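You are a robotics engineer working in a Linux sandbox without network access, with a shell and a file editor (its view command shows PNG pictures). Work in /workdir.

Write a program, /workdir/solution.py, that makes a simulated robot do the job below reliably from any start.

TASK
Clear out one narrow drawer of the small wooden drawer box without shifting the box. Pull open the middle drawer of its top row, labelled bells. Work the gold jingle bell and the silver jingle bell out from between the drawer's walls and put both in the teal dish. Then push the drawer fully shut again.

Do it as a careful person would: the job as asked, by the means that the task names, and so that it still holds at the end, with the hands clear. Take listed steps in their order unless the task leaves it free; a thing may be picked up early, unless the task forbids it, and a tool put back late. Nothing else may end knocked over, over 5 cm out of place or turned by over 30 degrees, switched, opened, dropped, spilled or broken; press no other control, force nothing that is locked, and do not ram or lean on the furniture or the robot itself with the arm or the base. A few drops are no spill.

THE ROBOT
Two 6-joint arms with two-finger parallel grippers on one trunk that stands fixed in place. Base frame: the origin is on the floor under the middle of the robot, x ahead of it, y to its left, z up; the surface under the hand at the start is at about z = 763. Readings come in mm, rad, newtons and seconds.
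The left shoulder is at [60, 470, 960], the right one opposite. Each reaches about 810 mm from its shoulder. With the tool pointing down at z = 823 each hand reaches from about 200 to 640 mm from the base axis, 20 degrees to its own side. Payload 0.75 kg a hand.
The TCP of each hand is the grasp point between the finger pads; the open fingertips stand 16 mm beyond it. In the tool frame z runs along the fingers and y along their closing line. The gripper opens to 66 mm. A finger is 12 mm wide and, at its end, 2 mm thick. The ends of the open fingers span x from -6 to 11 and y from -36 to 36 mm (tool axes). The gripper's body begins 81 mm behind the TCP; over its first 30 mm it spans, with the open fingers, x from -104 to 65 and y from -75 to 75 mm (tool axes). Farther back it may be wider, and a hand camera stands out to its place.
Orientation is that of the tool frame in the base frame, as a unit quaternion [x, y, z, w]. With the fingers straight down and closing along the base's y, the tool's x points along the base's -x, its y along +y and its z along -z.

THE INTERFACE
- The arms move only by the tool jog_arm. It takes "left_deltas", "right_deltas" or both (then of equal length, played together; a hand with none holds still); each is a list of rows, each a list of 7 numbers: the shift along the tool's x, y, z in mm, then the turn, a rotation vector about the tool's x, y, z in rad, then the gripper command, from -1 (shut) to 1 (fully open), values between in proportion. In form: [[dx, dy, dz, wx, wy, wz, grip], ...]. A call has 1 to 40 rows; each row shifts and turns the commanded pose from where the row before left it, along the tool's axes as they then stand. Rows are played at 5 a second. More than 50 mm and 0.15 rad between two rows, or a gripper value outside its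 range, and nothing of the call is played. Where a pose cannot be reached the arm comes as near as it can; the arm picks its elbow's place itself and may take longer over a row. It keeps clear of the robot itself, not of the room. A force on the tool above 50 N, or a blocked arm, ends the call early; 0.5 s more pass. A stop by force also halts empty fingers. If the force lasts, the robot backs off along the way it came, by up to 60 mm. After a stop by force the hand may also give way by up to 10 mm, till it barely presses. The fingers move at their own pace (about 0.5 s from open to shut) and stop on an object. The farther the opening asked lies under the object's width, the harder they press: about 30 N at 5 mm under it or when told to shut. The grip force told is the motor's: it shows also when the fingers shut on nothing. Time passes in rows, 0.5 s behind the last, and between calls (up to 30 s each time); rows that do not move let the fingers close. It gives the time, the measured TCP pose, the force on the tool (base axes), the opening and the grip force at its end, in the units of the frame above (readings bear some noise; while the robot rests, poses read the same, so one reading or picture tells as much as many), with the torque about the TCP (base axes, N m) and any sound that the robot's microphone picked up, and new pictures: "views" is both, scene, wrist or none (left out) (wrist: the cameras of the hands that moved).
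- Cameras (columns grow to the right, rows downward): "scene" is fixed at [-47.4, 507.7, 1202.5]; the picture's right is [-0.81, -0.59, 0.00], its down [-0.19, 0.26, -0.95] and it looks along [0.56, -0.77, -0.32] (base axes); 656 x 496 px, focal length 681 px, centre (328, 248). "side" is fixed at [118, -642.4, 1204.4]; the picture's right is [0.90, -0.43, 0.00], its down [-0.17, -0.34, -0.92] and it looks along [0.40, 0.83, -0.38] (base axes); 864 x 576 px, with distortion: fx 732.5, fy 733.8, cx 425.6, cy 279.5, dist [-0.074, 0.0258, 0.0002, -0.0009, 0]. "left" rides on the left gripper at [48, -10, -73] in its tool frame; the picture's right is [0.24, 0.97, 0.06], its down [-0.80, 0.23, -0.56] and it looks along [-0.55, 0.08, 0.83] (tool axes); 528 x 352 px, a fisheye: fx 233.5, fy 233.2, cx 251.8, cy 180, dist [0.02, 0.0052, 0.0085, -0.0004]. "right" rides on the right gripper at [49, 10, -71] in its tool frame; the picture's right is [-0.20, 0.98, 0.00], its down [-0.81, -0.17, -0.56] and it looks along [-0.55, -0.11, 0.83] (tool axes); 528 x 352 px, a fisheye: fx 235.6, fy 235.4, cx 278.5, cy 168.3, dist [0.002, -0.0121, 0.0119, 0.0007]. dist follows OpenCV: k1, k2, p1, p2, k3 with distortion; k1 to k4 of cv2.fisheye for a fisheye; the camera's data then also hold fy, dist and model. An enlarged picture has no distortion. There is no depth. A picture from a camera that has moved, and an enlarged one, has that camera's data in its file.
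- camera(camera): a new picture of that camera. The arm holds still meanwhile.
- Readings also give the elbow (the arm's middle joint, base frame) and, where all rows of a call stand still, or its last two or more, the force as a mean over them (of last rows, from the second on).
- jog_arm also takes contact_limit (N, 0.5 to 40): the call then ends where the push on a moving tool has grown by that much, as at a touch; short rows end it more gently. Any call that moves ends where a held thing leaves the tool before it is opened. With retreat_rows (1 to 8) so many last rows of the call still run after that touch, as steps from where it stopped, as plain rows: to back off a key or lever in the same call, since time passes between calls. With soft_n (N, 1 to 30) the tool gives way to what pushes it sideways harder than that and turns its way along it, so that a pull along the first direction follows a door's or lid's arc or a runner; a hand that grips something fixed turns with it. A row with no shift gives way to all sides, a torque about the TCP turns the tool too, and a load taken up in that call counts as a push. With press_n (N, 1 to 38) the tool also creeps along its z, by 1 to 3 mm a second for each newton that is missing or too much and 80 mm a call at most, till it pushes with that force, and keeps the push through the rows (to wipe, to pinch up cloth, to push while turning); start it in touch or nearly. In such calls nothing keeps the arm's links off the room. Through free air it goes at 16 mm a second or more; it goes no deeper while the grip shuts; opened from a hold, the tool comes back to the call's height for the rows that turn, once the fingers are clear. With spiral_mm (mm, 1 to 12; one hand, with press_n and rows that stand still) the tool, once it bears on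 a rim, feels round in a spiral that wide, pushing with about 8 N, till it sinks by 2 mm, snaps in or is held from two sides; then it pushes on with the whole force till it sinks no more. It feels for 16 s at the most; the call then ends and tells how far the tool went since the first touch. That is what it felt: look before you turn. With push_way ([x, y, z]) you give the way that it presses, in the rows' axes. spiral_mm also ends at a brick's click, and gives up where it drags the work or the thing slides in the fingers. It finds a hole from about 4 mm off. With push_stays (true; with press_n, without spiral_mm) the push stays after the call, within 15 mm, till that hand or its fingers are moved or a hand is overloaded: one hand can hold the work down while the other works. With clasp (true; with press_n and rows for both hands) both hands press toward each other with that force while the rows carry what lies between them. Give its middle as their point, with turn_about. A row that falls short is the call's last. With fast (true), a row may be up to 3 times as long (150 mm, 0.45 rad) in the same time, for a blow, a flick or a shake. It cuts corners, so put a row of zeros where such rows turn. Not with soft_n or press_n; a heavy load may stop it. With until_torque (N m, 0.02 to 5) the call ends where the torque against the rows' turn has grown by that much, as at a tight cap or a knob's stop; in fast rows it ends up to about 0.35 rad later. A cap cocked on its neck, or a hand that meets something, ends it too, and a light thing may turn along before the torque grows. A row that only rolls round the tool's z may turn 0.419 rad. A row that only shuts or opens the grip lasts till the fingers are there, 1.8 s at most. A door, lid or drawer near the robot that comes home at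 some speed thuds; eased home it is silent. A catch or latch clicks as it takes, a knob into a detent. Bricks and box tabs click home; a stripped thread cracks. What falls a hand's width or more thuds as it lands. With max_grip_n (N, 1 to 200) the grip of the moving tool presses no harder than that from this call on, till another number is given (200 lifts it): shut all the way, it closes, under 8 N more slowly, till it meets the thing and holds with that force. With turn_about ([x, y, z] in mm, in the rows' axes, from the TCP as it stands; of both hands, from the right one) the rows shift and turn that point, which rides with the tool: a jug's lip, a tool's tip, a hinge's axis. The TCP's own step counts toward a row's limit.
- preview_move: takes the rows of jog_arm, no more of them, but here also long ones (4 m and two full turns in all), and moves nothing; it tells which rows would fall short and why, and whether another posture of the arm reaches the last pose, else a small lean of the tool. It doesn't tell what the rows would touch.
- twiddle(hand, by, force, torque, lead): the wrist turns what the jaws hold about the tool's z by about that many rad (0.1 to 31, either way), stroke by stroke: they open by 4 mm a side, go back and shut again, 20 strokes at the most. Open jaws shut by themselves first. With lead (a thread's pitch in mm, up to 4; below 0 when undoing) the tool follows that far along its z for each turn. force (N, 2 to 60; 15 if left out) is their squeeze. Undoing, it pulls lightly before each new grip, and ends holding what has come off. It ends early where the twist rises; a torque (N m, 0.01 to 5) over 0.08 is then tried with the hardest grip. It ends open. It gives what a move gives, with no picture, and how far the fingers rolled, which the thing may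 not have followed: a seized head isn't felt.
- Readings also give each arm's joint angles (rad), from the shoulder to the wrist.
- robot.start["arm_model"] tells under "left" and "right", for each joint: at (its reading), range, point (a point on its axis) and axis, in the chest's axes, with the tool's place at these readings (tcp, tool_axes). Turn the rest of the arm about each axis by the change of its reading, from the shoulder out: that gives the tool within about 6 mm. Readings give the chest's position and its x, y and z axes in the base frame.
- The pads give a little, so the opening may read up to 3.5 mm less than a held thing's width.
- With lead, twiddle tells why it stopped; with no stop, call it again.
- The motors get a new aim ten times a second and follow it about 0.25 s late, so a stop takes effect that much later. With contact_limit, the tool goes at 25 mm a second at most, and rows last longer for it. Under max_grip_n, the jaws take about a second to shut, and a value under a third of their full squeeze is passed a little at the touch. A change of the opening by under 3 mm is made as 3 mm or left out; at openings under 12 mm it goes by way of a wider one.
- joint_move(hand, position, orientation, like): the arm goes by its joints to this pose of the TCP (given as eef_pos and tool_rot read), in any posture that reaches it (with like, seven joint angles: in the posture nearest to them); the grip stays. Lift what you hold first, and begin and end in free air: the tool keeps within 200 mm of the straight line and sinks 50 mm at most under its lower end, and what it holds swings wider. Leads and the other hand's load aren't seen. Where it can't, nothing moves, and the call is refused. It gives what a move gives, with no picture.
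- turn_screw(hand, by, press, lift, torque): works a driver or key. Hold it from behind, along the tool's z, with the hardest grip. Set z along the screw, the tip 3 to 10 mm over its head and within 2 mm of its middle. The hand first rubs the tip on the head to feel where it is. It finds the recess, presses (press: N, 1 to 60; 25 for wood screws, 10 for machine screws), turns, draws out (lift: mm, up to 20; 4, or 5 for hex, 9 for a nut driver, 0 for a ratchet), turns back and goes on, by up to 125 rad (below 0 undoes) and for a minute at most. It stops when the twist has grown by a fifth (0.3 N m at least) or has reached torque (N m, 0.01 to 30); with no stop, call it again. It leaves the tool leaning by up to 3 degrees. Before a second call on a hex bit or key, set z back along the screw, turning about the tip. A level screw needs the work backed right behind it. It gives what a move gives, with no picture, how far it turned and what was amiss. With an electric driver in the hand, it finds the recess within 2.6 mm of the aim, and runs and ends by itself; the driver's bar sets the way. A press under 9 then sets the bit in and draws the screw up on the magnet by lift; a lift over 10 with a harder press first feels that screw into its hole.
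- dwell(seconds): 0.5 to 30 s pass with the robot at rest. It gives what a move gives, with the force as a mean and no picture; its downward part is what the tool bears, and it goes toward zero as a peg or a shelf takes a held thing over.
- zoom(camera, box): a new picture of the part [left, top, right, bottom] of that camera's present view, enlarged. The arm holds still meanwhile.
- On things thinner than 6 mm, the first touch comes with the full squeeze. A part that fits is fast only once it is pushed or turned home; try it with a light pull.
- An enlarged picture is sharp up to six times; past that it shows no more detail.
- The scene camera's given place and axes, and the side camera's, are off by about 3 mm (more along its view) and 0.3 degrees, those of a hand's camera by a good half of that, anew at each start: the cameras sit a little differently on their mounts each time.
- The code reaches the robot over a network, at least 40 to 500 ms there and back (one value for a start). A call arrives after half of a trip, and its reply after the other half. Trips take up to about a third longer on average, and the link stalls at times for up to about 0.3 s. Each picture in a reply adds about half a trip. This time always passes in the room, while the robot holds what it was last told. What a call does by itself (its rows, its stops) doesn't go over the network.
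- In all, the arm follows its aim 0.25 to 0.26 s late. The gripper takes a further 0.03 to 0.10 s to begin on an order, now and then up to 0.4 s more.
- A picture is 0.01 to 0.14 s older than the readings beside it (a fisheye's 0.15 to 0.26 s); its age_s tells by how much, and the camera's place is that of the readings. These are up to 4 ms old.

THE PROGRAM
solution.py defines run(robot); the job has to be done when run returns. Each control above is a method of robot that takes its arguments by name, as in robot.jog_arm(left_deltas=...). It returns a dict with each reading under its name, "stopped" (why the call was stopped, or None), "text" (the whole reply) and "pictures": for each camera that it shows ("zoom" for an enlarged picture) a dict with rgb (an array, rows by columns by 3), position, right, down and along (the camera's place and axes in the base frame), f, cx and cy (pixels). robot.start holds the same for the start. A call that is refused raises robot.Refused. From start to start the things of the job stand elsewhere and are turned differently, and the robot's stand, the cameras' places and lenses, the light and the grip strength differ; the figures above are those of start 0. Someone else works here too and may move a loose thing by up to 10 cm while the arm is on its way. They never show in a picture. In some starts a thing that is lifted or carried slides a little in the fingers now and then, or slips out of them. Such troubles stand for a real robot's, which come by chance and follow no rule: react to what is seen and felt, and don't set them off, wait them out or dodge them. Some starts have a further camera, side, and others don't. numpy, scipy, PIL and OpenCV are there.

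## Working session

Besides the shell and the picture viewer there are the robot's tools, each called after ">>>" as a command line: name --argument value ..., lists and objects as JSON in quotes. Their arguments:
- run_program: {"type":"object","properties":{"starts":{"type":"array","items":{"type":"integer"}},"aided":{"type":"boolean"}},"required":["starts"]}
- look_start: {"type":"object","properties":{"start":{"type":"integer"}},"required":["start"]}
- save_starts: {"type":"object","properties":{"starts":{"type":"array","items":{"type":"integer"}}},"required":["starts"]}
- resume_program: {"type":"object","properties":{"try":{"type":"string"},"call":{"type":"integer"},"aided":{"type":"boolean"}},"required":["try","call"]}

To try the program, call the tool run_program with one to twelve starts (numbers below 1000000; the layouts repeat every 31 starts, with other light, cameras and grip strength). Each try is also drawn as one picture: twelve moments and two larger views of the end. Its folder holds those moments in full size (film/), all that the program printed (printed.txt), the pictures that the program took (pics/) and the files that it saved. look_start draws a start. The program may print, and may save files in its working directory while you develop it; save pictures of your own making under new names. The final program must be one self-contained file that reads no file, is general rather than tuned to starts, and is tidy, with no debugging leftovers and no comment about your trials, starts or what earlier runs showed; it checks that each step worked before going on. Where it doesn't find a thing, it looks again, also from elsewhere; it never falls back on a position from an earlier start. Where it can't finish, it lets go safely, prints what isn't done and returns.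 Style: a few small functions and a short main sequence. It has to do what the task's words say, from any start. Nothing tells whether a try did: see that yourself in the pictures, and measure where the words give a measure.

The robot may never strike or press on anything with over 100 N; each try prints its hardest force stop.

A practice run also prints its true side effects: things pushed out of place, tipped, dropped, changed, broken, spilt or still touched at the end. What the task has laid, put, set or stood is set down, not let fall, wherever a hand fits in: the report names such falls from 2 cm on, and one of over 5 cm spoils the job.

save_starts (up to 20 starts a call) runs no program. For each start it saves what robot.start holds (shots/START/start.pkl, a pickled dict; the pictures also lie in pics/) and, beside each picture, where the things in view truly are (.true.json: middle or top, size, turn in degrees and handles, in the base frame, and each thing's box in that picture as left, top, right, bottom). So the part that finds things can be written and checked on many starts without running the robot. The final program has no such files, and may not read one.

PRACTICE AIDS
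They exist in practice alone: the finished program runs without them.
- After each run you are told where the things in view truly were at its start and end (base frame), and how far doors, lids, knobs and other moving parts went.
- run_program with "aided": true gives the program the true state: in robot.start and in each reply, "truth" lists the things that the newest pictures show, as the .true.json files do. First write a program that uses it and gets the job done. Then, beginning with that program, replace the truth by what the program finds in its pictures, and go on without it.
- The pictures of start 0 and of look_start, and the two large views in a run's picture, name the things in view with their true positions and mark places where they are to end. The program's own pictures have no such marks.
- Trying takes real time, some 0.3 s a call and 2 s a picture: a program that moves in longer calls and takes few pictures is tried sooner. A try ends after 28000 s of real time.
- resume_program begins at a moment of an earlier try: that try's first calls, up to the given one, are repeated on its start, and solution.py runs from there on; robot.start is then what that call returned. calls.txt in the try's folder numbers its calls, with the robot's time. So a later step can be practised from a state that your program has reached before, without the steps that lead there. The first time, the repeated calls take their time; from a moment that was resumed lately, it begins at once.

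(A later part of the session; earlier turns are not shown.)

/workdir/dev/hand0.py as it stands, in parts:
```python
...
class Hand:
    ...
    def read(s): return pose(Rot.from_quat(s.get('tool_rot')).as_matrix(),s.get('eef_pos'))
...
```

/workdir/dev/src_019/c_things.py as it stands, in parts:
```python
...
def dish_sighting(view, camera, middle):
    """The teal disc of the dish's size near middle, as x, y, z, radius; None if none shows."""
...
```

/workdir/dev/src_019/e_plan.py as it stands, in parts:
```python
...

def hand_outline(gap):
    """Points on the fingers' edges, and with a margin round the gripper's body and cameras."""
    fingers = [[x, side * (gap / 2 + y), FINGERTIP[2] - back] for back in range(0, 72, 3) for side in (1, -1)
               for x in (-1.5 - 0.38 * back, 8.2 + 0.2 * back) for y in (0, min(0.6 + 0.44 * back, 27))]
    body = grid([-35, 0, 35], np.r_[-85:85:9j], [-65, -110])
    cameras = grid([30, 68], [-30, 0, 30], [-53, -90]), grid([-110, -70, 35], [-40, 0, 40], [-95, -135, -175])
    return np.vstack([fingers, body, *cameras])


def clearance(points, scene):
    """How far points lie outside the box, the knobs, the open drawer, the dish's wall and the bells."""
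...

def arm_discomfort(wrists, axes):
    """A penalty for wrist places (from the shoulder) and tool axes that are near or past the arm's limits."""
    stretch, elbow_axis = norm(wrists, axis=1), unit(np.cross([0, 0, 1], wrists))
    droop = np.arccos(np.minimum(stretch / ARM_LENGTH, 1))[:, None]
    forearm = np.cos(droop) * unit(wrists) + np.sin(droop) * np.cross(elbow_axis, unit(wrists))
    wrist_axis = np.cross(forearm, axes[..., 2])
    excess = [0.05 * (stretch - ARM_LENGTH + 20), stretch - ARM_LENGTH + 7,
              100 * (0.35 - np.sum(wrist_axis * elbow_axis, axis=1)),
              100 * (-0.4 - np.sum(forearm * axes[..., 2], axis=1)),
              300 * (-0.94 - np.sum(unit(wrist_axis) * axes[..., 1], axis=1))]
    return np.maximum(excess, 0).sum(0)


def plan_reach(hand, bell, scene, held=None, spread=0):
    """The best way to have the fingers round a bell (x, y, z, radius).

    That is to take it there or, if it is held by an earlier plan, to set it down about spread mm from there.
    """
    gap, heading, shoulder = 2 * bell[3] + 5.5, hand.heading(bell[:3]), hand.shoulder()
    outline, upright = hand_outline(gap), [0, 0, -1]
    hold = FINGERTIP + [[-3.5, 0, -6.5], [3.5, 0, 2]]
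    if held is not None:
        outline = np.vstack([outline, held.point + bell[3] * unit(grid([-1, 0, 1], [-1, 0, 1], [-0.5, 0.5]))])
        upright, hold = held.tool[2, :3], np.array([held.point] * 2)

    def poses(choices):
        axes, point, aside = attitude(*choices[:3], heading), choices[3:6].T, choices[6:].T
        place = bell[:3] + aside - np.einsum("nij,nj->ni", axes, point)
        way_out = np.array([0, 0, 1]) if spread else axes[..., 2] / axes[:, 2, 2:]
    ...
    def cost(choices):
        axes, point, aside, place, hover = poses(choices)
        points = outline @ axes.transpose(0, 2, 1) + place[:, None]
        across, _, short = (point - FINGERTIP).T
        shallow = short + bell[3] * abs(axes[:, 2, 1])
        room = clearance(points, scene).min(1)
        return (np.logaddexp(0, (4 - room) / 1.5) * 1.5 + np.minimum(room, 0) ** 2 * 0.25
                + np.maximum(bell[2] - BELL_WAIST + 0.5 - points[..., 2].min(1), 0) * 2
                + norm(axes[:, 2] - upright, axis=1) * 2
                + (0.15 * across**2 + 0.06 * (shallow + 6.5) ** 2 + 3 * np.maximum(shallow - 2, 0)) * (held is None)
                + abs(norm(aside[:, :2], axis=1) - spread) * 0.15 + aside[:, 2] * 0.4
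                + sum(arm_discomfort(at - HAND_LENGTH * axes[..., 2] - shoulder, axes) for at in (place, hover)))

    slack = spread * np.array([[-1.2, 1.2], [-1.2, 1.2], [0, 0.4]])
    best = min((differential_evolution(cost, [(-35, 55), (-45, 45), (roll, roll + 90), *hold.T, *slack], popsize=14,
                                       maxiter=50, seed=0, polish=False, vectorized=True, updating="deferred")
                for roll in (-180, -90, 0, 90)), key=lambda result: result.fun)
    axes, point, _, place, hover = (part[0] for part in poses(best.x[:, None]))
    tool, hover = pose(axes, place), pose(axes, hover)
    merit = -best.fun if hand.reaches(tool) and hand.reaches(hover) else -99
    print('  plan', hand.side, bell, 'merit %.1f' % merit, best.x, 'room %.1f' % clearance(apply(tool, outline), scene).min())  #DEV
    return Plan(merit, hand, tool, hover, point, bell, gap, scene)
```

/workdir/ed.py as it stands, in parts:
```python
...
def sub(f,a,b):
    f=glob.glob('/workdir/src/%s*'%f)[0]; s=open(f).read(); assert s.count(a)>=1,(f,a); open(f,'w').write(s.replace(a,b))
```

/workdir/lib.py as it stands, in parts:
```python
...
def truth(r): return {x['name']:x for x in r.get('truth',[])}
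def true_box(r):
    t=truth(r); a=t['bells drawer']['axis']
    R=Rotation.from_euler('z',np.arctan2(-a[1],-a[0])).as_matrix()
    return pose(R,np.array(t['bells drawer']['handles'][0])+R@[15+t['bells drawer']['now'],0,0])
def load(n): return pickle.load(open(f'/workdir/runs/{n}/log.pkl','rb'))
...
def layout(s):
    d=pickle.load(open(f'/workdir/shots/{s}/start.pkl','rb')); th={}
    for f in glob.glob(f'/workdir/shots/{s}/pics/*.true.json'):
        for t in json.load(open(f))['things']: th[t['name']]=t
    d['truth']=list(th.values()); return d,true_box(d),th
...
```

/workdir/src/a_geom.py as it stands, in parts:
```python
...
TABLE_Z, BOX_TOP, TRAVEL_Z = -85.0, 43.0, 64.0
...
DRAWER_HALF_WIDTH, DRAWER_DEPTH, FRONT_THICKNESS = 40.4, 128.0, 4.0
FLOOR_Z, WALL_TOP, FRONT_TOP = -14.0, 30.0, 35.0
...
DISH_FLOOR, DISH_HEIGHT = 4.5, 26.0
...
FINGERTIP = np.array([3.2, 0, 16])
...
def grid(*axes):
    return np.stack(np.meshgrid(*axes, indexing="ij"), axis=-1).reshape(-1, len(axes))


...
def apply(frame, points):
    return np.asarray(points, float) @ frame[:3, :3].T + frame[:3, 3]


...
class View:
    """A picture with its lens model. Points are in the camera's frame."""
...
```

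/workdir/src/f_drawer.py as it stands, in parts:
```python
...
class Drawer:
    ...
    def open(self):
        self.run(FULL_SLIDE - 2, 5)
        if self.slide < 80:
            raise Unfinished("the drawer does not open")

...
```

View /workdir/start0/pics/000_scene.png

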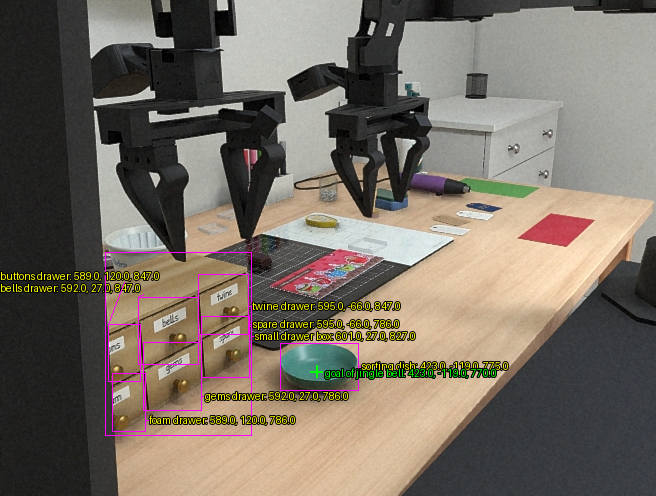

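```bash
cd /workdir && cat lib.py ed.py lg.sh an.sh dev/wrap.py dev/full.py t20.py t33.py; ls runs | tail -30; ls dev
```

```text
import glob,pickle,numpy as np
src=''.join(open(f).read() for f in sorted(glob.glob('/workdir/src/*.py')))
exec(src)
np.set_printoptions(suppress=True,precision=1,linewidth=250)
def truth(r): return {x['name']:x for x in r.get('truth',[])}
def true_box(r):
    t=truth(r); a=t['bells drawer']['axis']
    R=Rotation.from_euler('z',np.arctan2(-a[1],-a[0])).as_matrix()
    return pose(R,np.array(t['bells drawer']['handles'][0])+R@[15+t['bells drawer']['now'],0,0])
def load(n): return pickle.load(open(f'/workdir/runs/{n}/log.pkl','rb'))
import json,time,sys,io,contextlib
def layout(s):
    d=pickle.load(open(f'/workdir/shots/{s}/start.pkl','rb')); th={}
    for f in glob.glob(f'/workdir/shots/{s}/pics/*.true.json'):
        for t in json.load(open(f))['things']: th[t['name']]=t
    d['truth']=list(th.values()); return d,true_box(d),th
class Rb: pass
def hands_of(s):
    d,B,th=layout(s); r=Rb(); r.start=d; H=[]
    for side in ('left','right'):
        h=Hand(r,side); h.fit=Calibration(h.chain,h.fit.told_mount,B); H.append(h)
    return H,np.r_[apply(inv(B),th['sorting dish']['centre'])[:2],-59,46]
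def quiet(f,*a,**k):
    with contextlib.redirect_stdout(io.StringIO()): return f(*a,**k)
def sub(f,a,b):
    f=glob.glob('/workdir/src/%s*'%f)[0]; s=open(f).read(); assert s.count(a)>=1,(f,a); open(f,'w').write(s.replace(a,b))
import glob
def sub(f,a,b):
    f=glob.glob('/workdir/src/%s*'%f)[0]; s=open(f).read(); assert s.count(a)>=1,(f,a); open(f,'w').write(s.replace(a,b))
#!/bin/bash
grep -vE '^  (move|sight|dish|label)' runs/$1/out.txt | sed -E 's/sort \[[^]]*\] [0-9]+ //; s/\[[^]]*, 0\.[23][0-9]?\] ?//g; s/ +/ /g' | awk '{k=$0; sub(/#[0-9]+/,"",k); if(k!=p)print; p=k}' | cut -c1-200
#!/bin/bash
for d in runs/$1*; do echo "== $d"; grep -E '## grasp|STOP|SOUND|Not done|Traceback|Error|grip 0 ' $d/out.txt | sed -E 's/ +/ /g; s/## grasp//; s/ grip 0 ([0-9.]+) [0-9.]+/g\1/' | tr '\n' ';' | cut -c1-900; echo; done


import pickle, contextlib, traceback
np.set_printoptions(suppress=True,precision=1,linewidth=250)
class Log:
    def __init__(s, robot):
        s.r=robot; s.log=[('start',{},robot.start)]; s.start=robot.start; s.Refused=robot.Refused
    def __getattr__(s,n):
        def f(**k):
            out=getattr(s.r,n)(**k); s.log.append((n,k,out))
            for key in out:
                if 'sound' in key or 'hear' in key: print('SOUND',key,out[key])
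            return out
        return f
    def note(s,**k): s.log[-1][1].update(k)
def truth(r): return {x['name']:x for x in r.get('truth',[])}
def true_box(r):
    t=truth(r); a=t['bells drawer']['axis']
    R=Rotation.from_euler('z',np.arctan2(-a[1],-a[0])).as_matrix()
    return pose(R,np.array(t['bells drawer']['handles'][0])+R@[15+t['bells drawer']['now'],0,0])
def rep(robot):
    r=robot.log[-1][2]
    if 'truth' not in r: return
    B=inv(true_box(robot.start))
    print('   TRUTH #%d'%(len(robot.log)-1),*[f"{x['name'][:4]} {apply(B,x['centre'])} {x.get('now',x.get('tilt'))}" for x in r['truth'] if 'bell' in x['name'] or 'box' in x['name'] or 'dish' in x['name']])
job=run
def run(robot):
    robot=Log(robot)
    with open('out.txt','w') as f, contextlib.redirect_stdout(f):
        try: main(robot)
        except Exception: traceback.print_exc(file=f)
    pickle.dump(robot.log,open('log.pkl','wb'))
def main(robot):
    job(robot)
from lib import *
for s in map(int,sys.argv[1:]):
    H,dish=hands_of(s); sc=Scene(94.5,dish,[]); print('layout',s); t=time.time()
    for x in (-80,-70,-15,0,10,22):
        row=[]
        for y in (-30,-15,0,15,30):
            p=max((quiet(plan_reach,h,np.array([x,y,-7,8.5]),sc) for h in H),key=lambda p:p.merit)
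            row.append('%s%5.1f (%4.1f %4.1f %4.1f)'%(p.hand.side[0],p.merit,p.point[2]-16+8.5*abs(p.tool[2,1]),apply(p.tool,hand_outline(p.gap))[:,2].min()+14,clearance(apply(p.tool,hand_outline(p.gap)),sc).min()))
        print('%4d'%x,*row)
    print('%.2fs a plan'%((time.time()-t)/60))
import glob,re,sys
for d in sorted(sum([glob.glob('runs/%s*'%p) for p in sys.argv[1:]],[])):
    out=[];cur=None
    for l in open(d+'/out.txt'):
        if '## grasp' in l: cur=[]
        m=re.search(r'gap ([\d.]+) t ([\d.]+)',l)
        if m and cur is not None:
            g,t=float(m[1]),float(m[2])
            if g<19: cur.append((g,t))
            elif cur:
                gs=[cur[0][0]]
                for g,_ in cur:
                    if abs(g-gs[-1])>0.25: gs.append(g)
                out.append('%s %.0fs'%(gs,cur[-1][1]-cur[0][1])); cur=None
    print(d[5:],*out)
017_start11
017_start21
017_start29
017_start9
018_start1000
018_start1002
018_start1009
018_start1012
018_start1018
018_start1020
018_start993
018_start997
019_start2015
019_start2017
019_start2018
019_start2021
019_start2022
019_start2028
019_start2029
019_start2030
019_start2031
019_start2033
019_start2034
019_start2037
020_start17
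020_start2030
020_start2031
021_start12
021_start17
021_start2031
base.py
drw.py
full.py
grips.py
hand0.py
kin0.py
m1.py
m2.py
m3.py
m4.py
src_013
src_017
src_019
vis0.py
wrap.py
```

View /workdir/start0/pics/000_side.png

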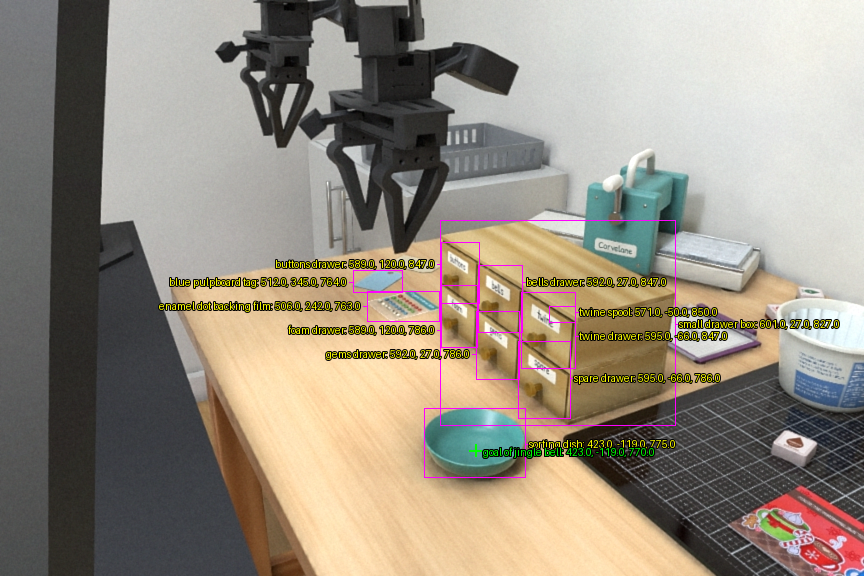

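```bash
cd /workdir && ./lg.sh 019_start2037 | head -60; ls runs/019_start2037 runs/019_start2037/film; python t33.py 018 019
```

```text
 find 131 [490.1 26.9 836.3]
 grip 0 15.0 32.5
 grip 36 35.9 0.1
 bells near [-102. -131. -73.5] 
 bells near [-28.8 0. -7. ] [-89.91, -54.62, -7.0, 7.88, 0.46] [-67.53, 11.38, -7.0, 7.75, 1.29] [-39.41, -11.62, -7.0, 7.88, 0.98] 
 plan left [-67.5 11.4 -7. 7.8] merit -2.1 [ -1. 7.6 -51.1 3.4 0. 11.4 0. 0. 0. ] room 3.7
 plan left [-39.4 -11.6 -7. 7.9] merit -0.6 [ 5.9 2.6 -140.1 3.2 0. 10.8 0. 0. 0. ] room 7.7
 plan right [-67.5 11.4 -7. 7.8] merit -2.6 [12.7 3.9 51.9 3.7 0. 12.2 0. 0. 0. ] room 4.6
 plan right [-39.4 -11.6 -7. 7.9] merit -1.5 [ 13.1 0.5 -35.4 3.6 0. 11.7 0. 0. 0. ] room 5.9
 plan left [-102. -131. -73.5 7.8] merit -2.0 [ 28.9 8.3 16.2 3.4 0. 11.4 5.5 -12.9 2.6] room 7.3
 plan left [-102. -131. -73.5 7.9] merit -2.2 [ 26.3 -3.5 -146.4 3.2 0. 10.8 -1.2 -13.7 2.2] room 5.5
 plan right [-102. -131. -73.5 7.8] merit -0.6 [ 13. 3.1 55. 3.7 0. 12.2 -13.4 4.2 1. ] room 7.5
 plan right [-102. -131. -73.5 7.9] merit -0.7 [ 10.7 8. -71.1 3.6 0. 11.7 -5. 13.1 1.2] room 6.9
## grasp left [-39.4 -11.6 -7. 7.9] merit -0.6
 grip 0 14.0 31.5
 plan left [-102. -131. -73.5 7.9] merit -2.2 [ 26.3 -3.5 -146.4 3.2 0. 10.8 -1.2 -13.7 2.2] room 5.5
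STOP t: 212.6
left_eef_pos: [380.2, -115.4, 796.4]
left_tool_rot: [-0.64, 0.728, -0.233, -0.079]
left_ft_force: [6.5, -10.9, 3.6]
left_mean force: [-0.62, 0.44, 3.34]
left_moment: [1.62, 0.13, -0.1]
left_f
 grip 21.25 20.9 0.0
 bells near [-102. -131. -73.5] [-108.12, -105.62, -73.5, 9.0, 0.75] 
 grip 0 15.0 32.1
 grip 36 35.9 0.0
 bells near [-28. 0. -7.] [-64.67, 11.5, -7.0, 7.75, 1.29] [19.08, -47.62, -7.0, 9.0, 0.46]
 plan left [-64.7 11.5 -7. 7.8] merit -1.9 [ -0.8 8.6 -48.7 3.2 0. 11.6 0. 0. 0. ] room 4.0
 plan right [-64.7 11.5 -7. 7.8] merit -2.8 [14.3 1. 53.2 3.7 0. 12.3 0. 0. 0. ] room 4.3
 plan left [-102. -131. -73.5 7.8] merit -1.7 [ 27. 6.2 16.9 3.2 0. 11.6 5.4 -12.7 2.1] room 7.5
 plan right [-102. -131. -73.5 7.8] merit -0.6 [14.1 -2.7 68.3 3.7 0. 12.3 13.9 -1.3 1. ] room 7.3
## grasp left [-64.7 11.5 -7. 7.8] merit -1.9
 grip 0 14.0 32.3
 plan left [-102. -131. -73.5 7.8] merit -1.7 [ 27. 6.2 16.9 3.2 0. 11.6 5.4 -12.7 2.1] room 7.5
 plan left [ -97. -141. -73.5 7.8] merit -2.0 [ 29.6 4.3 16. 3.2 0. 11.6 1.2 -14. 1.9] room 5.8
 grip 21.0 20.7 0.1
 bells near [-101. -137. -73.5] [-108.5, -114.75, -73.5, 8.0, 0.76] [-95.88, -153.5, -73.5, 7.88, 1.5] 
 grip 66.0 66.0 0.1
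 grip 0 15.0 32.3
 grip 36 35.9 0.0
 grip 36.0 35.9 0.1
runs/019_start2037:
calls.txt
film
film.png
log.pkl
out.txt
pics
printed.txt
solution.py

runs/019_start2037/film:
00_0s.png
01_25s.png
02_46s.png
03_75s.png
04_99s.png
05_130s.png
06_162s.png
07_207s.png
08_261s.png
09_331s.png
10_393s.png
11_470s.png
018_start1000 [14.4] 13s [14.4, 13.7] 12s
018_start1002 [16.2] 15s [16.2] 14s
018_start1009 [14.3, 13.9] 14s [13.9] 13s
018_start1012 [16.7] 11s [16.3] 10s
018_start1018 [13.9] 15s [14.2] 16s
018_start1020 [14.6] 11s [13.8] 12s
018_start993 [14.3] 14s [14.1, 13.8] 11s
018_start997 [14.0] 16s [14.0] 16s
019_start2015 [16.2] 11s [15.9] 12s
019_start2017 [15.4] 24s [14.8] 12s
019_start2018 [16.5, 16.2] 12s [16.2] 19s [16.0] 12s
019_start2021 [15.4] 16s [15.4] 12s
019_start2022 [15.8] 18s [15.4] 12s
019_start2028 [14.8] 12s [14.8] 12s
019_start2029 [14.4] 11s [14.0, 13.3] 11s
019_start2030 [16.1] 12s [15.8] 12s
019_start2031 [16.3] 25s [15.6] 11s
019_start2033 [15.0, 14.1, 0.0] 48s [15.3] 24s [9.9, 4.5, 5.7, 4.8, 8.4, 5.1, 4.2, 3.6, 2.7, 2.4] 33s
019_start2034 [16.4, 16.0] 18s [16.4, 16.0] 12s
019_start2037 [14.0] 14s [13.8] 19s
```

```bash
cd /workdir && for d in runs/018* runs/019*; do echo "== $d"; grep -E '^  dish|## grasp' $d/out.txt | sed -E 's/ +/ /g; s/ colour.*//; s/ dish //; s/ -59\.\]/]/; s/## grasp (.).*/|\1|/' | tr '\n' ' ' | cut -c1-600; echo; done
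```

```text
== runs/018_start1000
0.86 [-132.5 -185. -59. ] 44.0 0.85 [-138.5 -190. -59. ] 44.0 |r| 0.85 [-135.5 -191. -59. ] 45.0 0.64 [-135.5 -190. -59. ] 44.0 0.85 [-138.5 -190. -59. ] 44.0 |r| 0.82 [-137.5 -191. -59. ] 44.0 0.66 [-137.5 -190. -59. ] 44.0 0.86 [-138.5 -190. -59. ] 44.0 

== runs/018_start1002
0.85 [-132.2 -132. -59. ] 50.0 0.85 [-133.2 -135. -59. ] 50.0 |r| 0.64 [-132.2 -135. -59. ] 50.0 0.55 [-132.2 -135. -59. ] 49.0 0.85 [-133.2 -133. -59. ] 50.0 |r| 0.61 [-132.2 -134. -59. ] 50.0 0.53 [-133.2 -133. -59. ] 49.0 0.86 [-133.2 -134. -59. ] 50.0 

== runs/018_start1009
0.00 [-340.4 -250. -59. ] 40.0 0.00 [-340.4 -250. -59. ] 40.0 0.00 [-400. -250.] 40.0 0.00 [-400. -250.] 40.0 0.17 [-109. -165.] 40.0 0.10 [-111. -163.] 40.0 0.86 [-104. -179.] 48.0 0.86 [-104. -179.] 48.0 |l| 0.84 [-103. -178.] 48.0 0.61 [-104. -178.] 48.0 0.86 [-103. -178.] 48.0 |l| 0.57 [-103. -178.] 49.0 0.56 [-104. -179.] 48.0 0.86 [-104. -179.] 48.0 

== runs/018_start1012
-0.00 [-345. -250.] 40.0 0.00 [-345. -250.] 40.0 0.00 [-400. -250.] 40.0 0.00 [-400. -250.] 40.0 0.34 [ -87. -127.] 44.0 0.85 [ -83. -129.] 45.0 |l| 0.86 [ -85. -129.] 46.0 0.61 [ -86. -129.] 46.0 0.85 [ -82. -128.] 45.0 |l| 0.87 [ -85. -127.] 46.0 0.68 [ -85. -127.] 46.0 0.85 [ -82. -129.] 45.0 

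== runs/018_start1018
0.85 [-101.8 -165. -59. ] 44.0 0.86 [-101.8 -166. -59. ] 45.0 |r| 0.51 [-101.8 -167. -59. ] 45.0 0.57 [-102.8 -167. -59. ] 45.0 0.86 [-101.8 -167. -59. ] 45.0 |r| 0.38 [-101.8 -168. -59. ] 45.0 0.65 [-100.8 -168. -59. ] 45.0 0.86 [-101.8 -167. -59. ] 45.0 

== runs/018_start1020
0.00 [-345. -250.] 40.0 0.00 [-345. -250.] 40.0 0.00 [-400. -250.] 40.0 -0.00 [-400. -250.] 40.0 0.00 [-230. -250.] 40.0 0.00 [-230. -250.] 40.0 0.62 [ -70. -126.] 45.0 0.85 [ -69. -126.] 45.0 |r| 0.86 [ -70. -128.] 45.0 0.65 [ -70. -128.] 45.0 0.86 [ -70. -127.] 45.0 |r| 0.58 [ -70. -127.] 45.0 0.55 [ -70. -127.] 45.0 0.86 [ -73. -127.] 44.0 

== runs/018_start993
-0.00 [-345.1 -250. -59. ] 40.0 0.00 [-345.1 -250. -59. ] 40.0 -0.00 [-400. -250.] 40.0 0.00 [-400. -250.] 40.0 0.48 [-113. -120.] 50.0 0.86 [-113. -122.] 50.0 |l| 0.86 [-113. -122.] 50.0 0.65 [-113. -123.] 50.0 0.85 [-113. -122.] 50.0 |l| 0.83 [-112. -121.] 49.0 0.64 [-113. -121.] 49.0 0.85 [-114. -121.] 49.0 

== runs/018_start997
0.86 [-107.6 -181. -59. ] 49.0 0.86 [-105.6 -183. -59. ] 49.0 |r| 0.66 [-105.6 -183. -59. ] 49.0 0.56 [-105.6 -183. -59. ] 49.0 0.86 [-106.6 -183. -59. ] 49.0 |r| 0.55 [-106.6 -182. -59. ] 49.0 0.54 [-106.6 -182. -59. ] 49.0 0.86 [-106.6 -182. -59. ] 49.0 

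== runs/019_start2015
-0.00 [-345.1 -250. -59. ] 40.0 -0.00 [-345.1 -250. -59. ] 40.0 -0.00 [-400. -250.] 40.0 -0.00 [-400. -250.] 40.0 0.30 [-118. -134.] 46.0 0.81 [-113. -139.] 50.0 |l| 0.52 [-116. -139.] 50.0 0.85 [-117. -138.] 49.0 0.68 [-112. -136.] 50.0 |l| 0.85 [-113. -136.] 50.0 0.54 [-113. -134.] 49.0 0.73 [-112. -136.] 50.0 

== runs/019_start2017
0.00 [-345.3 -250. -59. ] 40.0 0.00 [-345.3 -250. -59. ] 40.0 -0.00 [-400. -250.] 40.0 -0.00 [-400. -250.] 40.0 0.00 [-230. -250.] 40.0 -0.00 [-230. -250.] 40.0 0.87 [-121. -159.] 45.0 |l| 0.00 [-371. -409.] 40.0 0.87 [-122. -156.] 44.0 0.87 [-121. -159.] 45.0 |r| 0.74 [-121. -158.] 45.0 0.58 [-121. -159.] 45.0 0.86 [-121. -159.] 45.0 

== runs/019_start2018
0.86 [-126.9 -115. -59. ] 45.0 0.87 [-125.9 -116. -59. ] 45.0 |l| 0.86 [-125.9 -116. -59. ] 45.0 |r| 0.57 [-125.9 -116. -59. ] 45.0 0.54 [-125.9 -116. -59. ] 45.0 0.87 [-125.9 -116. -59. ] 45.0 |r| 0.73 [-124.9 -117. -59. ] 45.0 0.58 [-124.9 -117. -59. ] 45.0 0.87 [-125.9 -116. -59. ] 45.0 

== runs/019_start2021
0.85 [-119.8 -114. -59. ] 47.0 0.87 [-119.8 -115. -59. ] 47.0 |r| 0.67 [-118.8 -116. -59. ] 47.0 0.58 [-119.8 -116. -59. ] 47.0 0.86 [-120.8 -115. -59. ] 47.0 |r| 0.84 [-118.8 -116. -59. ] 47.0 0.67 [-119.8 -116. -59. ] 47.0 0.86 [-119.8 -115. -59. ] 47.0 

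== runs/019_start2022
0.00 [-343.9 -250. -59. ] 40.0 0.00 [-343.9 -250. -59. ] 40.0 -0.00 [-400. -250.] 40.0 -0.00 [-400. -250.] 40.0 0.28 [-125. -129.] 41.0 0.23 [-126. -127.] 40.0 0.68 [-125. -135.] 44.0 |l| 0.44 [-124. -135.] 45.0 0.47 [-124. -135.] 45.0 0.86 [-124. -134.] 44.0 |r| 0.74 [-124. -136.] 44.0 0.63 [-125. -136.] 43.0 0.86 [-125. -134.] 44.0 

== runs/019_start2028
-0.00 [-345.5 -250. -59. ] 40.0 0.00 [-345.5 -250. -59. ] 40.0 0.00 [-400. -250.] 40.0 -0.00 [-400. -250.] 40.0 0.30 [-134. -151.] 46.0 0.86 [-134. -156.] 48.0 |r| 0.85 [-132. -156.] 48.0 0.67 [-133. -156.] 48.0 0.85 [-135. -156.] 48.0 |l| 0.54 [-135. -155.] 48.0 0.73 [-135. -154.] 47.0 0.85 [-135. -155.] 48.0 

== runs/019_start2029
-0.00 [-344.9 -250. -59. ] 40.0 0.00 [-344.9 -250. -59. ] 40.0 -0.00 [-400. -250.] 40.0 -0.00 [-400. -250.] 40.0 -0.00 [-230. -250.] 40.0 0.00 [-230. -250.] 40.0 0.85 [ -97. -125.] 47.0 0.87 [ -98. -125.] 47.0 |r| 0.61 [ -98. -125.] 47.0 0.52 [ -98. -126.] 47.0 0.86 [ -99. -125.] 47.0 |r| 0.80 [ -99. -125.] 47.0 0.58 [ -99. -125.] 47.0 0.85 [ -99. -125.] 47.0 

== runs/019_start2030
0.00 [-345.1 -250. -59. ] 40.0 0.00 [-345.1 -250. -59. ] 40.0 -0.00 [-400. -250.] 40.0 0.00 [-400. -250.] 40.0 0.56 [-129. -111.] 44.0 0.85 [-129. -111.] 43.0 |l| 0.39 [-126. -112.] 44.0 0.72 [-127. -111.] 44.0 0.85 [-128. -110.] 43.0 |l| 0.80 [-128. -111.] 43.0 0.54 [-127. -111.] 44.0 0.86 [-129. -111.] 43.0 

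== runs/019_start2031
0.86 [ -95.3 -134. -59. ] 45.0 0.86 [ -93.3 -134. -59. ] 45.0 |r| 0.86 [ -88.3 -130. -59. ] 45.0 0.65 [ -87.3 -129. -59. ] 45.0 0.59 [ -87.3 -128. -59. ] 45.0 0.52 [ -88.3 -129. -59. ] 45.0 0.86 [ -86.3 -130. -59. ] 45.0 |r| 0.85 [ -86.3 -125. -59. ] 45.0 0.54 [ -85.3 -124. -59. ] 46.0 0.86 [ -86.3 -126. -59. ] 45.0 

== runs/019_start2033
0.00 [-345. -250.] 40.0 0.00 [-345. -250.] 40.0 -0.00 [-400. -250.] 40.0 -0.00 [-400. -250.] 40.0 -0.00 [-230. -250.] 40.0 0.00 [-230. -250.] 40.0 0.78 [-113. -141.] 49.0 |l| 0.31 [-119. -147.] 40.0 0.29 [-120. -141.] 40.0 0.78 [-111. -143.] 49.0 0.28 [-105. -142.] 46.0 0.79 [-111. -143.] 49.0 0.77 [-112. -143.] 49.0 |l| 0.20 [-102. -145.] 43.0 0.80 [-111. -144.] 49.0 0.76 [-114. -141.] 49.0 |l| 0.43 [-129. -142.] 49.0 0.40 [-131. -142.] 49.0 0.37 [-119. -137.] 40.0 0.54 [-128. -142.] 49.0 0.67 [-128. -143.] 49.0 0.59 [-128. -143.] 49.0 0.57 [-129. -142.] 49.0 

== runs/019_start2034
0.00 [-345.3 -250. -59. ] 40.0 0.00 [-345.3 -250. -59. ] 40.0 0.00 [-400. -250.] 40.0 -0.00 [-400. -250.] 40.0 0.35 [-131. -116.] 46.0 0.86 [-131. -117.] 46.0 |l| 0.53 [-132. -116.] 46.0 0.53 [-131. -116.] 46.0 0.86 [-131. -117.] 46.0 |l| 0.86 [-131. -116.] 46.0 0.62 [-132. -117.] 46.0 0.86 [-131. -116.] 46.0 

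== runs/019_start2037
-0.00 [-344.8 -250. -59. ] 40.0 0.00 [-344.8 -250. -59. ] 40.0 -0.00 [-400. -250.] 40.0 -0.00 [-400. -250.] 40.0 0.24 [-105. -126.] 40.0 0.20 [-106. -125.] 40.0 0.71 [-101. -131.] 45.0 0.86 [-102. -131.] 45.0 |l| 0.53 [-102. -133.] 45.0 0.51 [-101. -133.] 45.0 0.86 [-102. -131.] 45.0 |l| 0.48 [ -97. -141.] 45.0 0.38 [ -97. -141.] 45.0 0.65 [ -97. -141.] 45.0 0.86 [-101. -137.] 45.0 
```

```bash
cd /workdir && cat > t40.py <<'E'
from lib import *
import re
run=sys.argv[1]
log=load(run)
ims=[]
for i,(n,k,o) in enumerate(log):
    if n=='camera' and 'cam' in k and 5<k.get('gap',0)<19:
        side=k['camera']; v=View(o['pictures'][side])
        print(i,k['tool'][:3,3],end=' ')
        dish_sighting(v,k['cam'],np.array([-113,-141.]))
        ims.append(o['pictures'][side]['rgb'])
ims=ims[:9]
while len(ims)%3: ims.append(ims[0]*0)
cv2.imwrite('v/a.png',np.vstack([np.hstack(ims[i:i+3]) for i in range(0,len(ims),3)])[...,::-1])
E
python t40.py 019_start2033
```

```text
99 [-110.9 -145.3   72.8]   dish 0.31 [-119. -147.  -59.] 40.0 colour 0.12 -0.04
102 [-114.9 -148.2   74.9]   dish 0.29 [-120. -141.  -59.] 40.0 colour 0.21 0.06
106 [-164.8 -123.7   80.2]   dish 0.78 [-111. -143.  -59.] 49.0 colour 0.45 0.31
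151 [-110.6 -155.4   74.5]   dish 0.20 [-102. -145.  -59.] 43.0 colour 0.00 0.00
154 [-156.2 -120.6   80.8]   dish 0.80 [-111. -144.  -59.] 49.0 colour 0.44 0.31
230 [-123.1 -130.6   55.1]   dish 0.43 [-129. -142.  -59.] 49.0 colour 0.45 0.33
233 [-141.7 -137.3   53.1]   dish 0.40 [-131. -142.  -59.] 49.0 colour 0.48 0.35
235 [-135.1 -142.6   12.9]   dish 0.37 [-119. -137.  -59.] 40.0 colour 0.46 0.33
```

View /workdir/v/a.png

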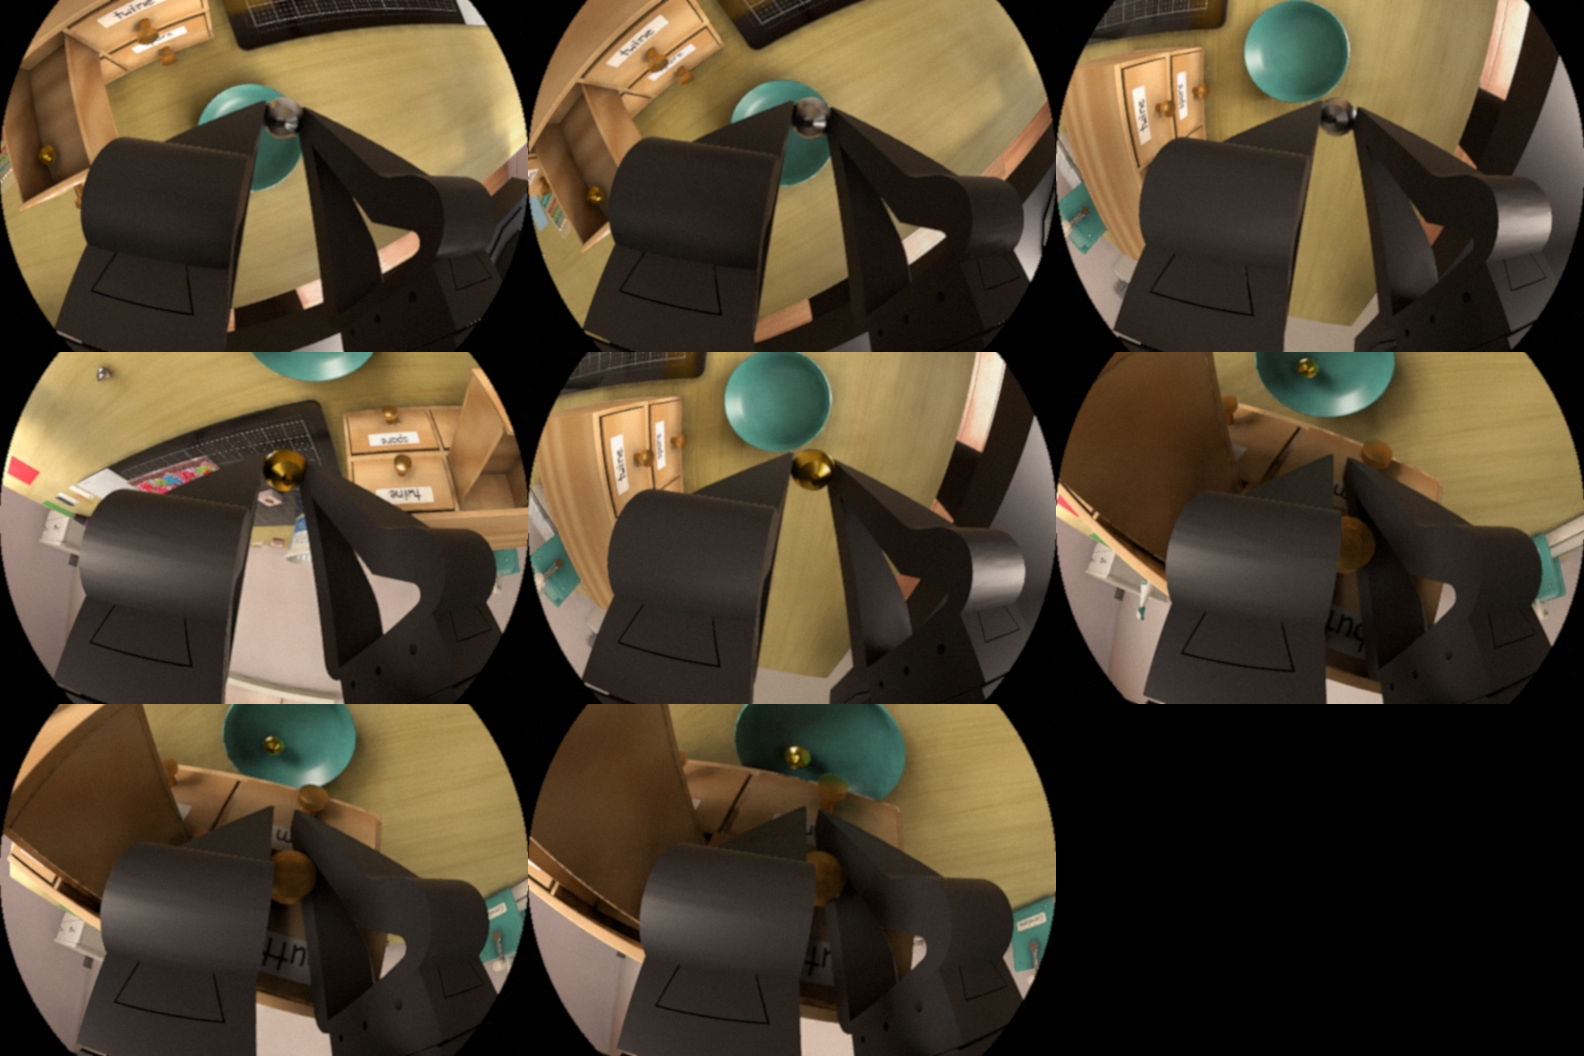

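```bash
cd /workdir && cat > t41.py <<'E'
from lib import *
from collections import defaultdict
names=defaultdict(list)
for s in range(31):
    d,B,th=layout(s)
    for n,t in th.items():
        if 'drawer' in n or 'dish' in n: continue
        c=t.get('centre',t.get('top'))
        names[n].append((s,np.round(t.get('size',[0,0,0])).astype(int).tolist(),apply(inv(B),c).round().astype(int).tolist()))
for n,v in names.items():
    if max(v[0][1])<45: print(n,len(v),v[0])
print(len(names))
near=[(n,x) for n,v in names.items() for x in v if -260<x[2][0]<-5 and abs(x[2][1])<330]
print(len(near)); print(near[:40])
E
python t41.py; cat runs/019_start2033/printed.txt | tail -20 | cut -c1-300
```

```text
twine spool 4 (0, [32, 32, 32], [36, -77, 2])
large enamel dot 10 (1, [8, 8, 3], [97, 231, -82])
ink pad lid 14 (1, [34, 34, 12], [164, -297, -72])
press crank 5 (2, [0, 0, 0], [244, 146, 48])
pull tab 1 (3, [0, 0, 0], [102, -529, -77])
ink pad 3 (3, [34, 34, 16], [212, -415, -71])
small enamel dot 5 (14, [6, 6, 2], [-38, 217, -82])
front of the card base 1 (17, [0, 0, 0], [-180, -965, -84])
20
19
[('enamel dot backing film', (0, [75, 80, 1], [-20, 217, -85])), ('enamel dot backing film', (2, [75, 80, 1], [-18, 221, -84])), ('enamel dot backing film', (5, [75, 80, 1], [-23, 226, -84])), ('enamel dot backing film', (10, [75, 80, 1], [-6, 212, -84])), ('enamel dot backing film', (12, [75, 80, 1], [-6, 222, -85])), ('enamel dot backing film', (19, [75, 80, 1], [-24, 214, -84])), ('enamel dot backing film', (21, [75, 80, 1], [-10, 219, -84])), ('blue pulpboard tag', (0, [50, 80, 1], [-11, 320, -84])), ('blue pulpboard tag', (2, [50, 80, 1], [-18, 307, -84])), ('blue pulpboard tag', (3, [50, 80, 1], [-12, 285, -84])), ('blue pulpboard tag', (4, [50, 80, 1], [-32, 321, -84])), ('blue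 pulpboard tag', (9, [50, 80, 1], [-30, 298, -84])), ('blue pulpboard tag', (11, [50, 80, 1], [-27, 297, -84])), ('blue pulpboard tag', (23, [50, 80, 1], [-21, 326, -85])), ('large enamel dot', (5, [8, 8, 3], [-7, 251, -82])), ('large enamel dot', (18, [8, 8, 3], [-19, 240, -82])), ('small enamel dot', (14, [6, 6, 2], [-38, 217, -82])), ('small enamel dot', (18, [6, 6, 2], [-17, 229, -83])), ('small enamel dot', (19, [6, 6, 2], [-19, 191, -82]))]
```

```bash
cd /workdir
cat > t42.py <<'E'
from lib import *
import os
data=[]
for d in sorted(glob.glob('runs/01[1-7]*')):
    if not os.path.exists(d+'/log.pkl'): continue
    log=load(d[5:])
    if 'truth' not in log[0][2]: continue
    last={}; n=0; tl=[]
    for i,(nm,k,o) in enumerate(log):
        t=truth(o); last.update(t)
        if nm=='zoom' and 'cam' in k:
            B=inv(true_box({'truth':list(last.values())}))
            bells=[(x['name'][:4],apply(B,x['centre']),x.get('tilt',0),x['size']) for x in t.values() if 'jingle' in x['name']]
            data.append((d[5:],i,k['cam'],o['pictures']['zoom'],bells)); n+=1; tl+=[b[2] for b in bells if b[2]]
    print(d,n,tl)
pickle.dump(data,open('v/zooms.pkl','wb'))
E
python t42.py; cat dev/grips.py
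```

```text
runs/011_start2 4 []
runs/011_start26 4 []
runs/012_start2 10 []
runs/012_start26 10 []
runs/013_start11 12 []
runs/013_start12 14 [34, 34]
runs/013_start17 10 [34, 34]
runs/013_start21 40 []
runs/013_start25 10 []
runs/013_start29 40 [34, 34, 34, 34, 34, 34, 34, 34, 34, 34, 34, 34, 34, 34, 34, 34, 34, 34, 34, 34, 34, 34, 34, 34, 34, 34, 34, 34, 34, 34, 34, 34]
runs/013_start30 10 [34, 34, 34, 34, 34, 34]
runs/013_start4 10 []
runs/014_start9 0 []
runs/015_start9 4 []
runs/016_start9 16 []
runs/017_start11 10 []
runs/017_start21 10 []
runs/017_start29 10 []
runs/017_start9 10 []
def main(robot):
    left, right = Hand(robot, "left"), Hand(robot, "right")
    left.other, right.other = right, left
    hands = ready_hands(left, right); slide=open_drawer(hands); dish=find_dish(hands,np.array([-100,-150,0.]))
    def look(): return look_for_bells(hands[:1], in_drawer(slide, 66), (58, 36))
    bells=look(); g=choose_grasp(hands,bells,Scene(slide,dish,bells)); move_bell(g)
    hand=hands[0]; mid=in_drawer(slide,48); sc=Scene(slide,dish,[])
    for depth,lean,across,gap in ((1,0,0,24),(-1.5,0,0,22),(-3.5,0,0,20),(-8.5,0,0,11),(-7,0,0,13),(1,25,0,23),(-1,20,0,22),(0,32,0,22),(-8.5,25,0,11),(3,0,4.5,24),(3,0,6.5,24)):
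      try:
        bells=look()
        if not bells: break
        b=bells[0]
        if norm(b[:3]-mid)>6:
            g=plan_reach(hand,b,sc)
            if take_bell(g):
                p=plan_reach(hand,np.r_[mid,b[3]],sc,g); hand.move(p.hover); set_down(p)
            b=look()[0]
        axes=attitude(0,lean*-hand.outward,0,0); point=FINGERTIP+[across,0,-depth]
        if lean: axes=attitude(lean,0,90,0)
        tool=holding(axes,point,b[:3])
        g=Plan(0,hand,tool,backed(tool,80),point,b,gap,sc)
        print('## TEST',depth,lean,across,gap,'room',clearance(apply(tool,hand_outline(gap)),sc).min())
        if clearance(apply(tool,hand_outline(gap)),sc).min()<-1:
            g0=plan_reach(hand,b,sc)
            if take_bell(g0):
                p=plan_reach(hand,np.r_[in_drawer(slide,75),b[3]],sc,g0); hand.move(p.hover); set_down(p)
            b=look()[0]; tool=holding(axes,point,b[:3]); g=Plan(0,hand,tool,backed(tool,80),point,b,gap,sc); mid=in_drawer(slide,75)
            print('## room',clearance(apply(tool,hand_outline(gap)),sc).min())
        ok=take_bell(g)
        t=[x for x in robot.log[-1][2]['truth'] if x['name']=='jingle bell']; B=inv(true_box(robot.start))
        print('## held',ok,hand.reading('finger_gap'),[(apply(inv(hand.tool())@B,x['centre'])-FINGERTIP,x['tilt']) for x in t if apply(B,x['centre'])[2]>-20])
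        if ok: robot.dwell(seconds=5); set_down(g)
      except (Unfinished,IndexError) as e: print('## skip',e)
```

```bash
cd /workdir && cat > e1.py <<'E'
from ed import sub
s=open('src/e_plan.py').read()
a=s.index('def hand_outline'); b=s.index('def arm_discomfort')
s=s[:a]+'''def finger_outline(gap):
    """Points on the fingers' edges."""
    return np.array([[x, side * (gap / 2 + y), FINGERTIP[2] - back] for back in range(0, 72, 3) for side in (1, -1)
                     for x in (-1.5 - 0.38 * back, 8.2 + 0.2 * back) for y in (0, min(0.6 + 0.44 * back, 27))])


def body_outline():
    """Points round the gripper's body, its camera and the bracket opposite that, with a margin."""
    return np.vstack([grid(np.r_[-35:35:5j], np.r_[-85:85:10j], [-65, -110]),
                      grid(np.r_[30:68:3j], np.r_[-30:30:4j], np.r_[-53:-90:3j]),
                      grid([-110, -90, -70, -50, 35], np.r_[-40:40:5j], np.r_[-95:-175:5j])])


def outside(points, blocks):
    """How far points lie outside blocks that are mirrored in y."""
    x, y, z = np.moveaxis(points, -1, 0)
    spaces = []
    for near, far, inner, outer, low, top in blocks:
        over = np.maximum(low - z, z - top - 1)
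        spaces.append(np.max([near - x, x - far, inner - abs(y), abs(y) - outer, np.minimum(over, 5 * over)], axis=0))
    return np.min(spaces, axis=0)


def finger_room(points, scene):
    """How far points lie outside the box, the knobs, the open drawer, the dish's wall and the bells."""
    side, front, dish = DRAWER_HALF_WIDTH, -scene.slide, scene.dish
    wood = outside(points, [(-0.5, 136, -143, 143, FRONT_TOP + 1, BOX_TOP),
                            (-0.5, 136, side, 143, -200, BOX_TOP),
                            (front + DRAWER_DEPTH, 136, -143, 143, -200, BOX_TOP),
                            (-21, 0, side, 102, -200, 10),
                            (front - 21, front, -10, 10, -200, 10),
                            (front - 10, front + FRONT_THICKNESS, -side, side + 4, -20, FRONT_TOP),
                            (front, 0, side, side + 14, -20, WALL_TOP),
                            (front, 136, -side, side, -200, FLOOR_Z - 12)])
    beyond, above = norm(points[..., :2] - dish[:2], axis=-1) - dish[3], points[..., 2] - dish[2]
    rim = np.max([above - 3, beyond - 3, 0.8 * (0.7 * above - beyond - 2)], axis=0)
    return np.min([wood, rim, *(norm(points - bell[:3], axis=-1) - bell[3] for bell in scene.bells)], axis=0)


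def body_room(points, scene):
    """How far points lie above all low things and outside the box and the open drawer, taken as solid."""
    front = -scene.slide
    return outside(points, [(-900, 900, -900, 900, -200, TABLE_Z + DISH_HEIGHT),
                            (-0.5, 136, -143, 143, -200, BOX_TOP),
                            (-21, 0, -102, 102, -200, 10),
                            (front - 21, 0, -14, 14, -200, 10),
                            (front, 0, -45, 45, -200, FRONT_TOP)])


'''+s[b:]
open('src/e_plan.py','w').write(s)
sub('e','''    outline, upright = hand_outline(gap), [0, 0, -1]
''','''    outline, body, upright = finger_outline(gap), body_outline(), [0, 0, -1]
''')
sub('e','''        points = outline @ axes.transpose(0, 2, 1) + place[:, None]
''','''        points, bulk = (part @ axes.transpose(0, 2, 1) + place[:, None] for part in (outline, body))
''')
sub('e','room = clearance(points, scene).min(1)','room = np.minimum(finger_room(points, scene).min(1), body_room(bulk, scene).min(1))')
sub('e',"'room %.1f' % clearance(apply(tool, outline), scene).min())","'room %.1f %.1f' % (finger_room(apply(tool, outline), scene).min(), body_room(apply(tool, body), scene).min()))")
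E
python t20.py 0 > v/m_old.txt; python e1.py; sed -i 's/hand_outline/finger_outline/g; s/clearance/finger_room/g' t20.py; python t20.py 0 > v/m_new.txt; cat v/m_old.txt v/m_new.txt
```

```text
layout 0
 -80 l-10.8 ( 2.0  0.4 -1.1) l -5.5 ( 0.2  0.5  3.7) l -5.9 (-2.4  0.8  0.7) r-10.1 ( 1.2  0.5 -0.3) l-20.1 (-5.1  0.5 -6.2)
 -70 l -8.2 (-0.3  0.5 -0.5) l -2.5 (-1.7  0.5  5.2) l -2.6 (-4.4  0.5  3.4) r -6.0 (-0.2  0.5  3.0) r-10.8 ( 2.0  0.5 -1.0)
 -15 l -7.6 ( 1.9  0.5  2.2) l -2.9 (-1.8  0.5  4.3) l -2.2 (-3.3  0.6  4.8) r -4.2 (-2.9  0.5  2.1) r -7.6 ( 1.9  0.5  2.2)
   0 l-10.2 (-1.0  0.5 -1.7) l -4.2 (-3.0  0.5  2.1) l -3.3 (-3.2  0.7  2.8) r -4.6 (-3.1  0.5  2.0) r -9.7 (-1.6  0.5 -1.7)
  10 l-10.9 ( 1.7  0.5 -0.8) l -6.9 (-2.0  1.8 -0.1) l -3.8 (-5.0  0.5  2.0) l -6.9 (-2.1  1.6 -0.1) r-10.9 ( 1.7  0.5 -0.8)
  22 l-21.1 ( 1.8 -0.7 -4.3) l -9.4 (-0.9  0.5 -1.4) l -8.9 (-5.0  0.6 -2.1) l -9.5 (-0.8  0.5 -1.4) r-20.5 ( 2.0 -0.2 -4.4)
0.72s a plan
layout 0
 -80 l-10.8 ( 2.0  0.4 -1.0) l -5.5 ( 0.1  0.5  3.8) l -5.9 (-2.4  0.8  0.7) r-10.2 ( 1.1  0.4 -0.4) r-12.5 ( 2.0  0.4 -1.5)
 -70 l-10.4 ( 1.7  0.5 -1.1) l -2.5 (-1.7  0.5  5.1) l -2.6 (-4.4  0.5  3.3) r -5.9 (-0.2  0.5  2.9) r-10.8 ( 1.9  0.5 -1.0)
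 -15 l -7.7 ( 1.4  0.5  1.4) l -2.9 (-1.8  0.5  4.3) l -2.2 (-3.2  0.5  4.8) r -4.4 (-2.8  0.5  2.3) r -7.9 ( 1.4  0.5  1.3)
   0 l-11.8 ( 2.0  0.5 -1.6) l -4.5 (-2.3  0.6  2.0) l -3.3 (-3.2  0.8  2.8) r -5.2 (-2.1  1.4  2.1) r-12.1 ( 2.0  0.5 -1.5)
  10 l-23.3 (-4.0  0.8 -6.7) l -8.1 (-0.3  0.6 -0.3) l -4.5 (-4.0  0.6  1.3) l -8.7 (-0.7  2.7 -0.8) r-21.2 ( 0.5  3.9 -5.3)
  22 l-37.6 ( 2.1  3.7 -8.4) l-24.0 (-1.1  2.9 -6.4) l-15.9 ( 1.0  3.0 -3.1) l-23.6 (-1.6  1.9 -6.4) l-37.5 ( 1.9  3.5 -8.5)
0.82s a plan
```

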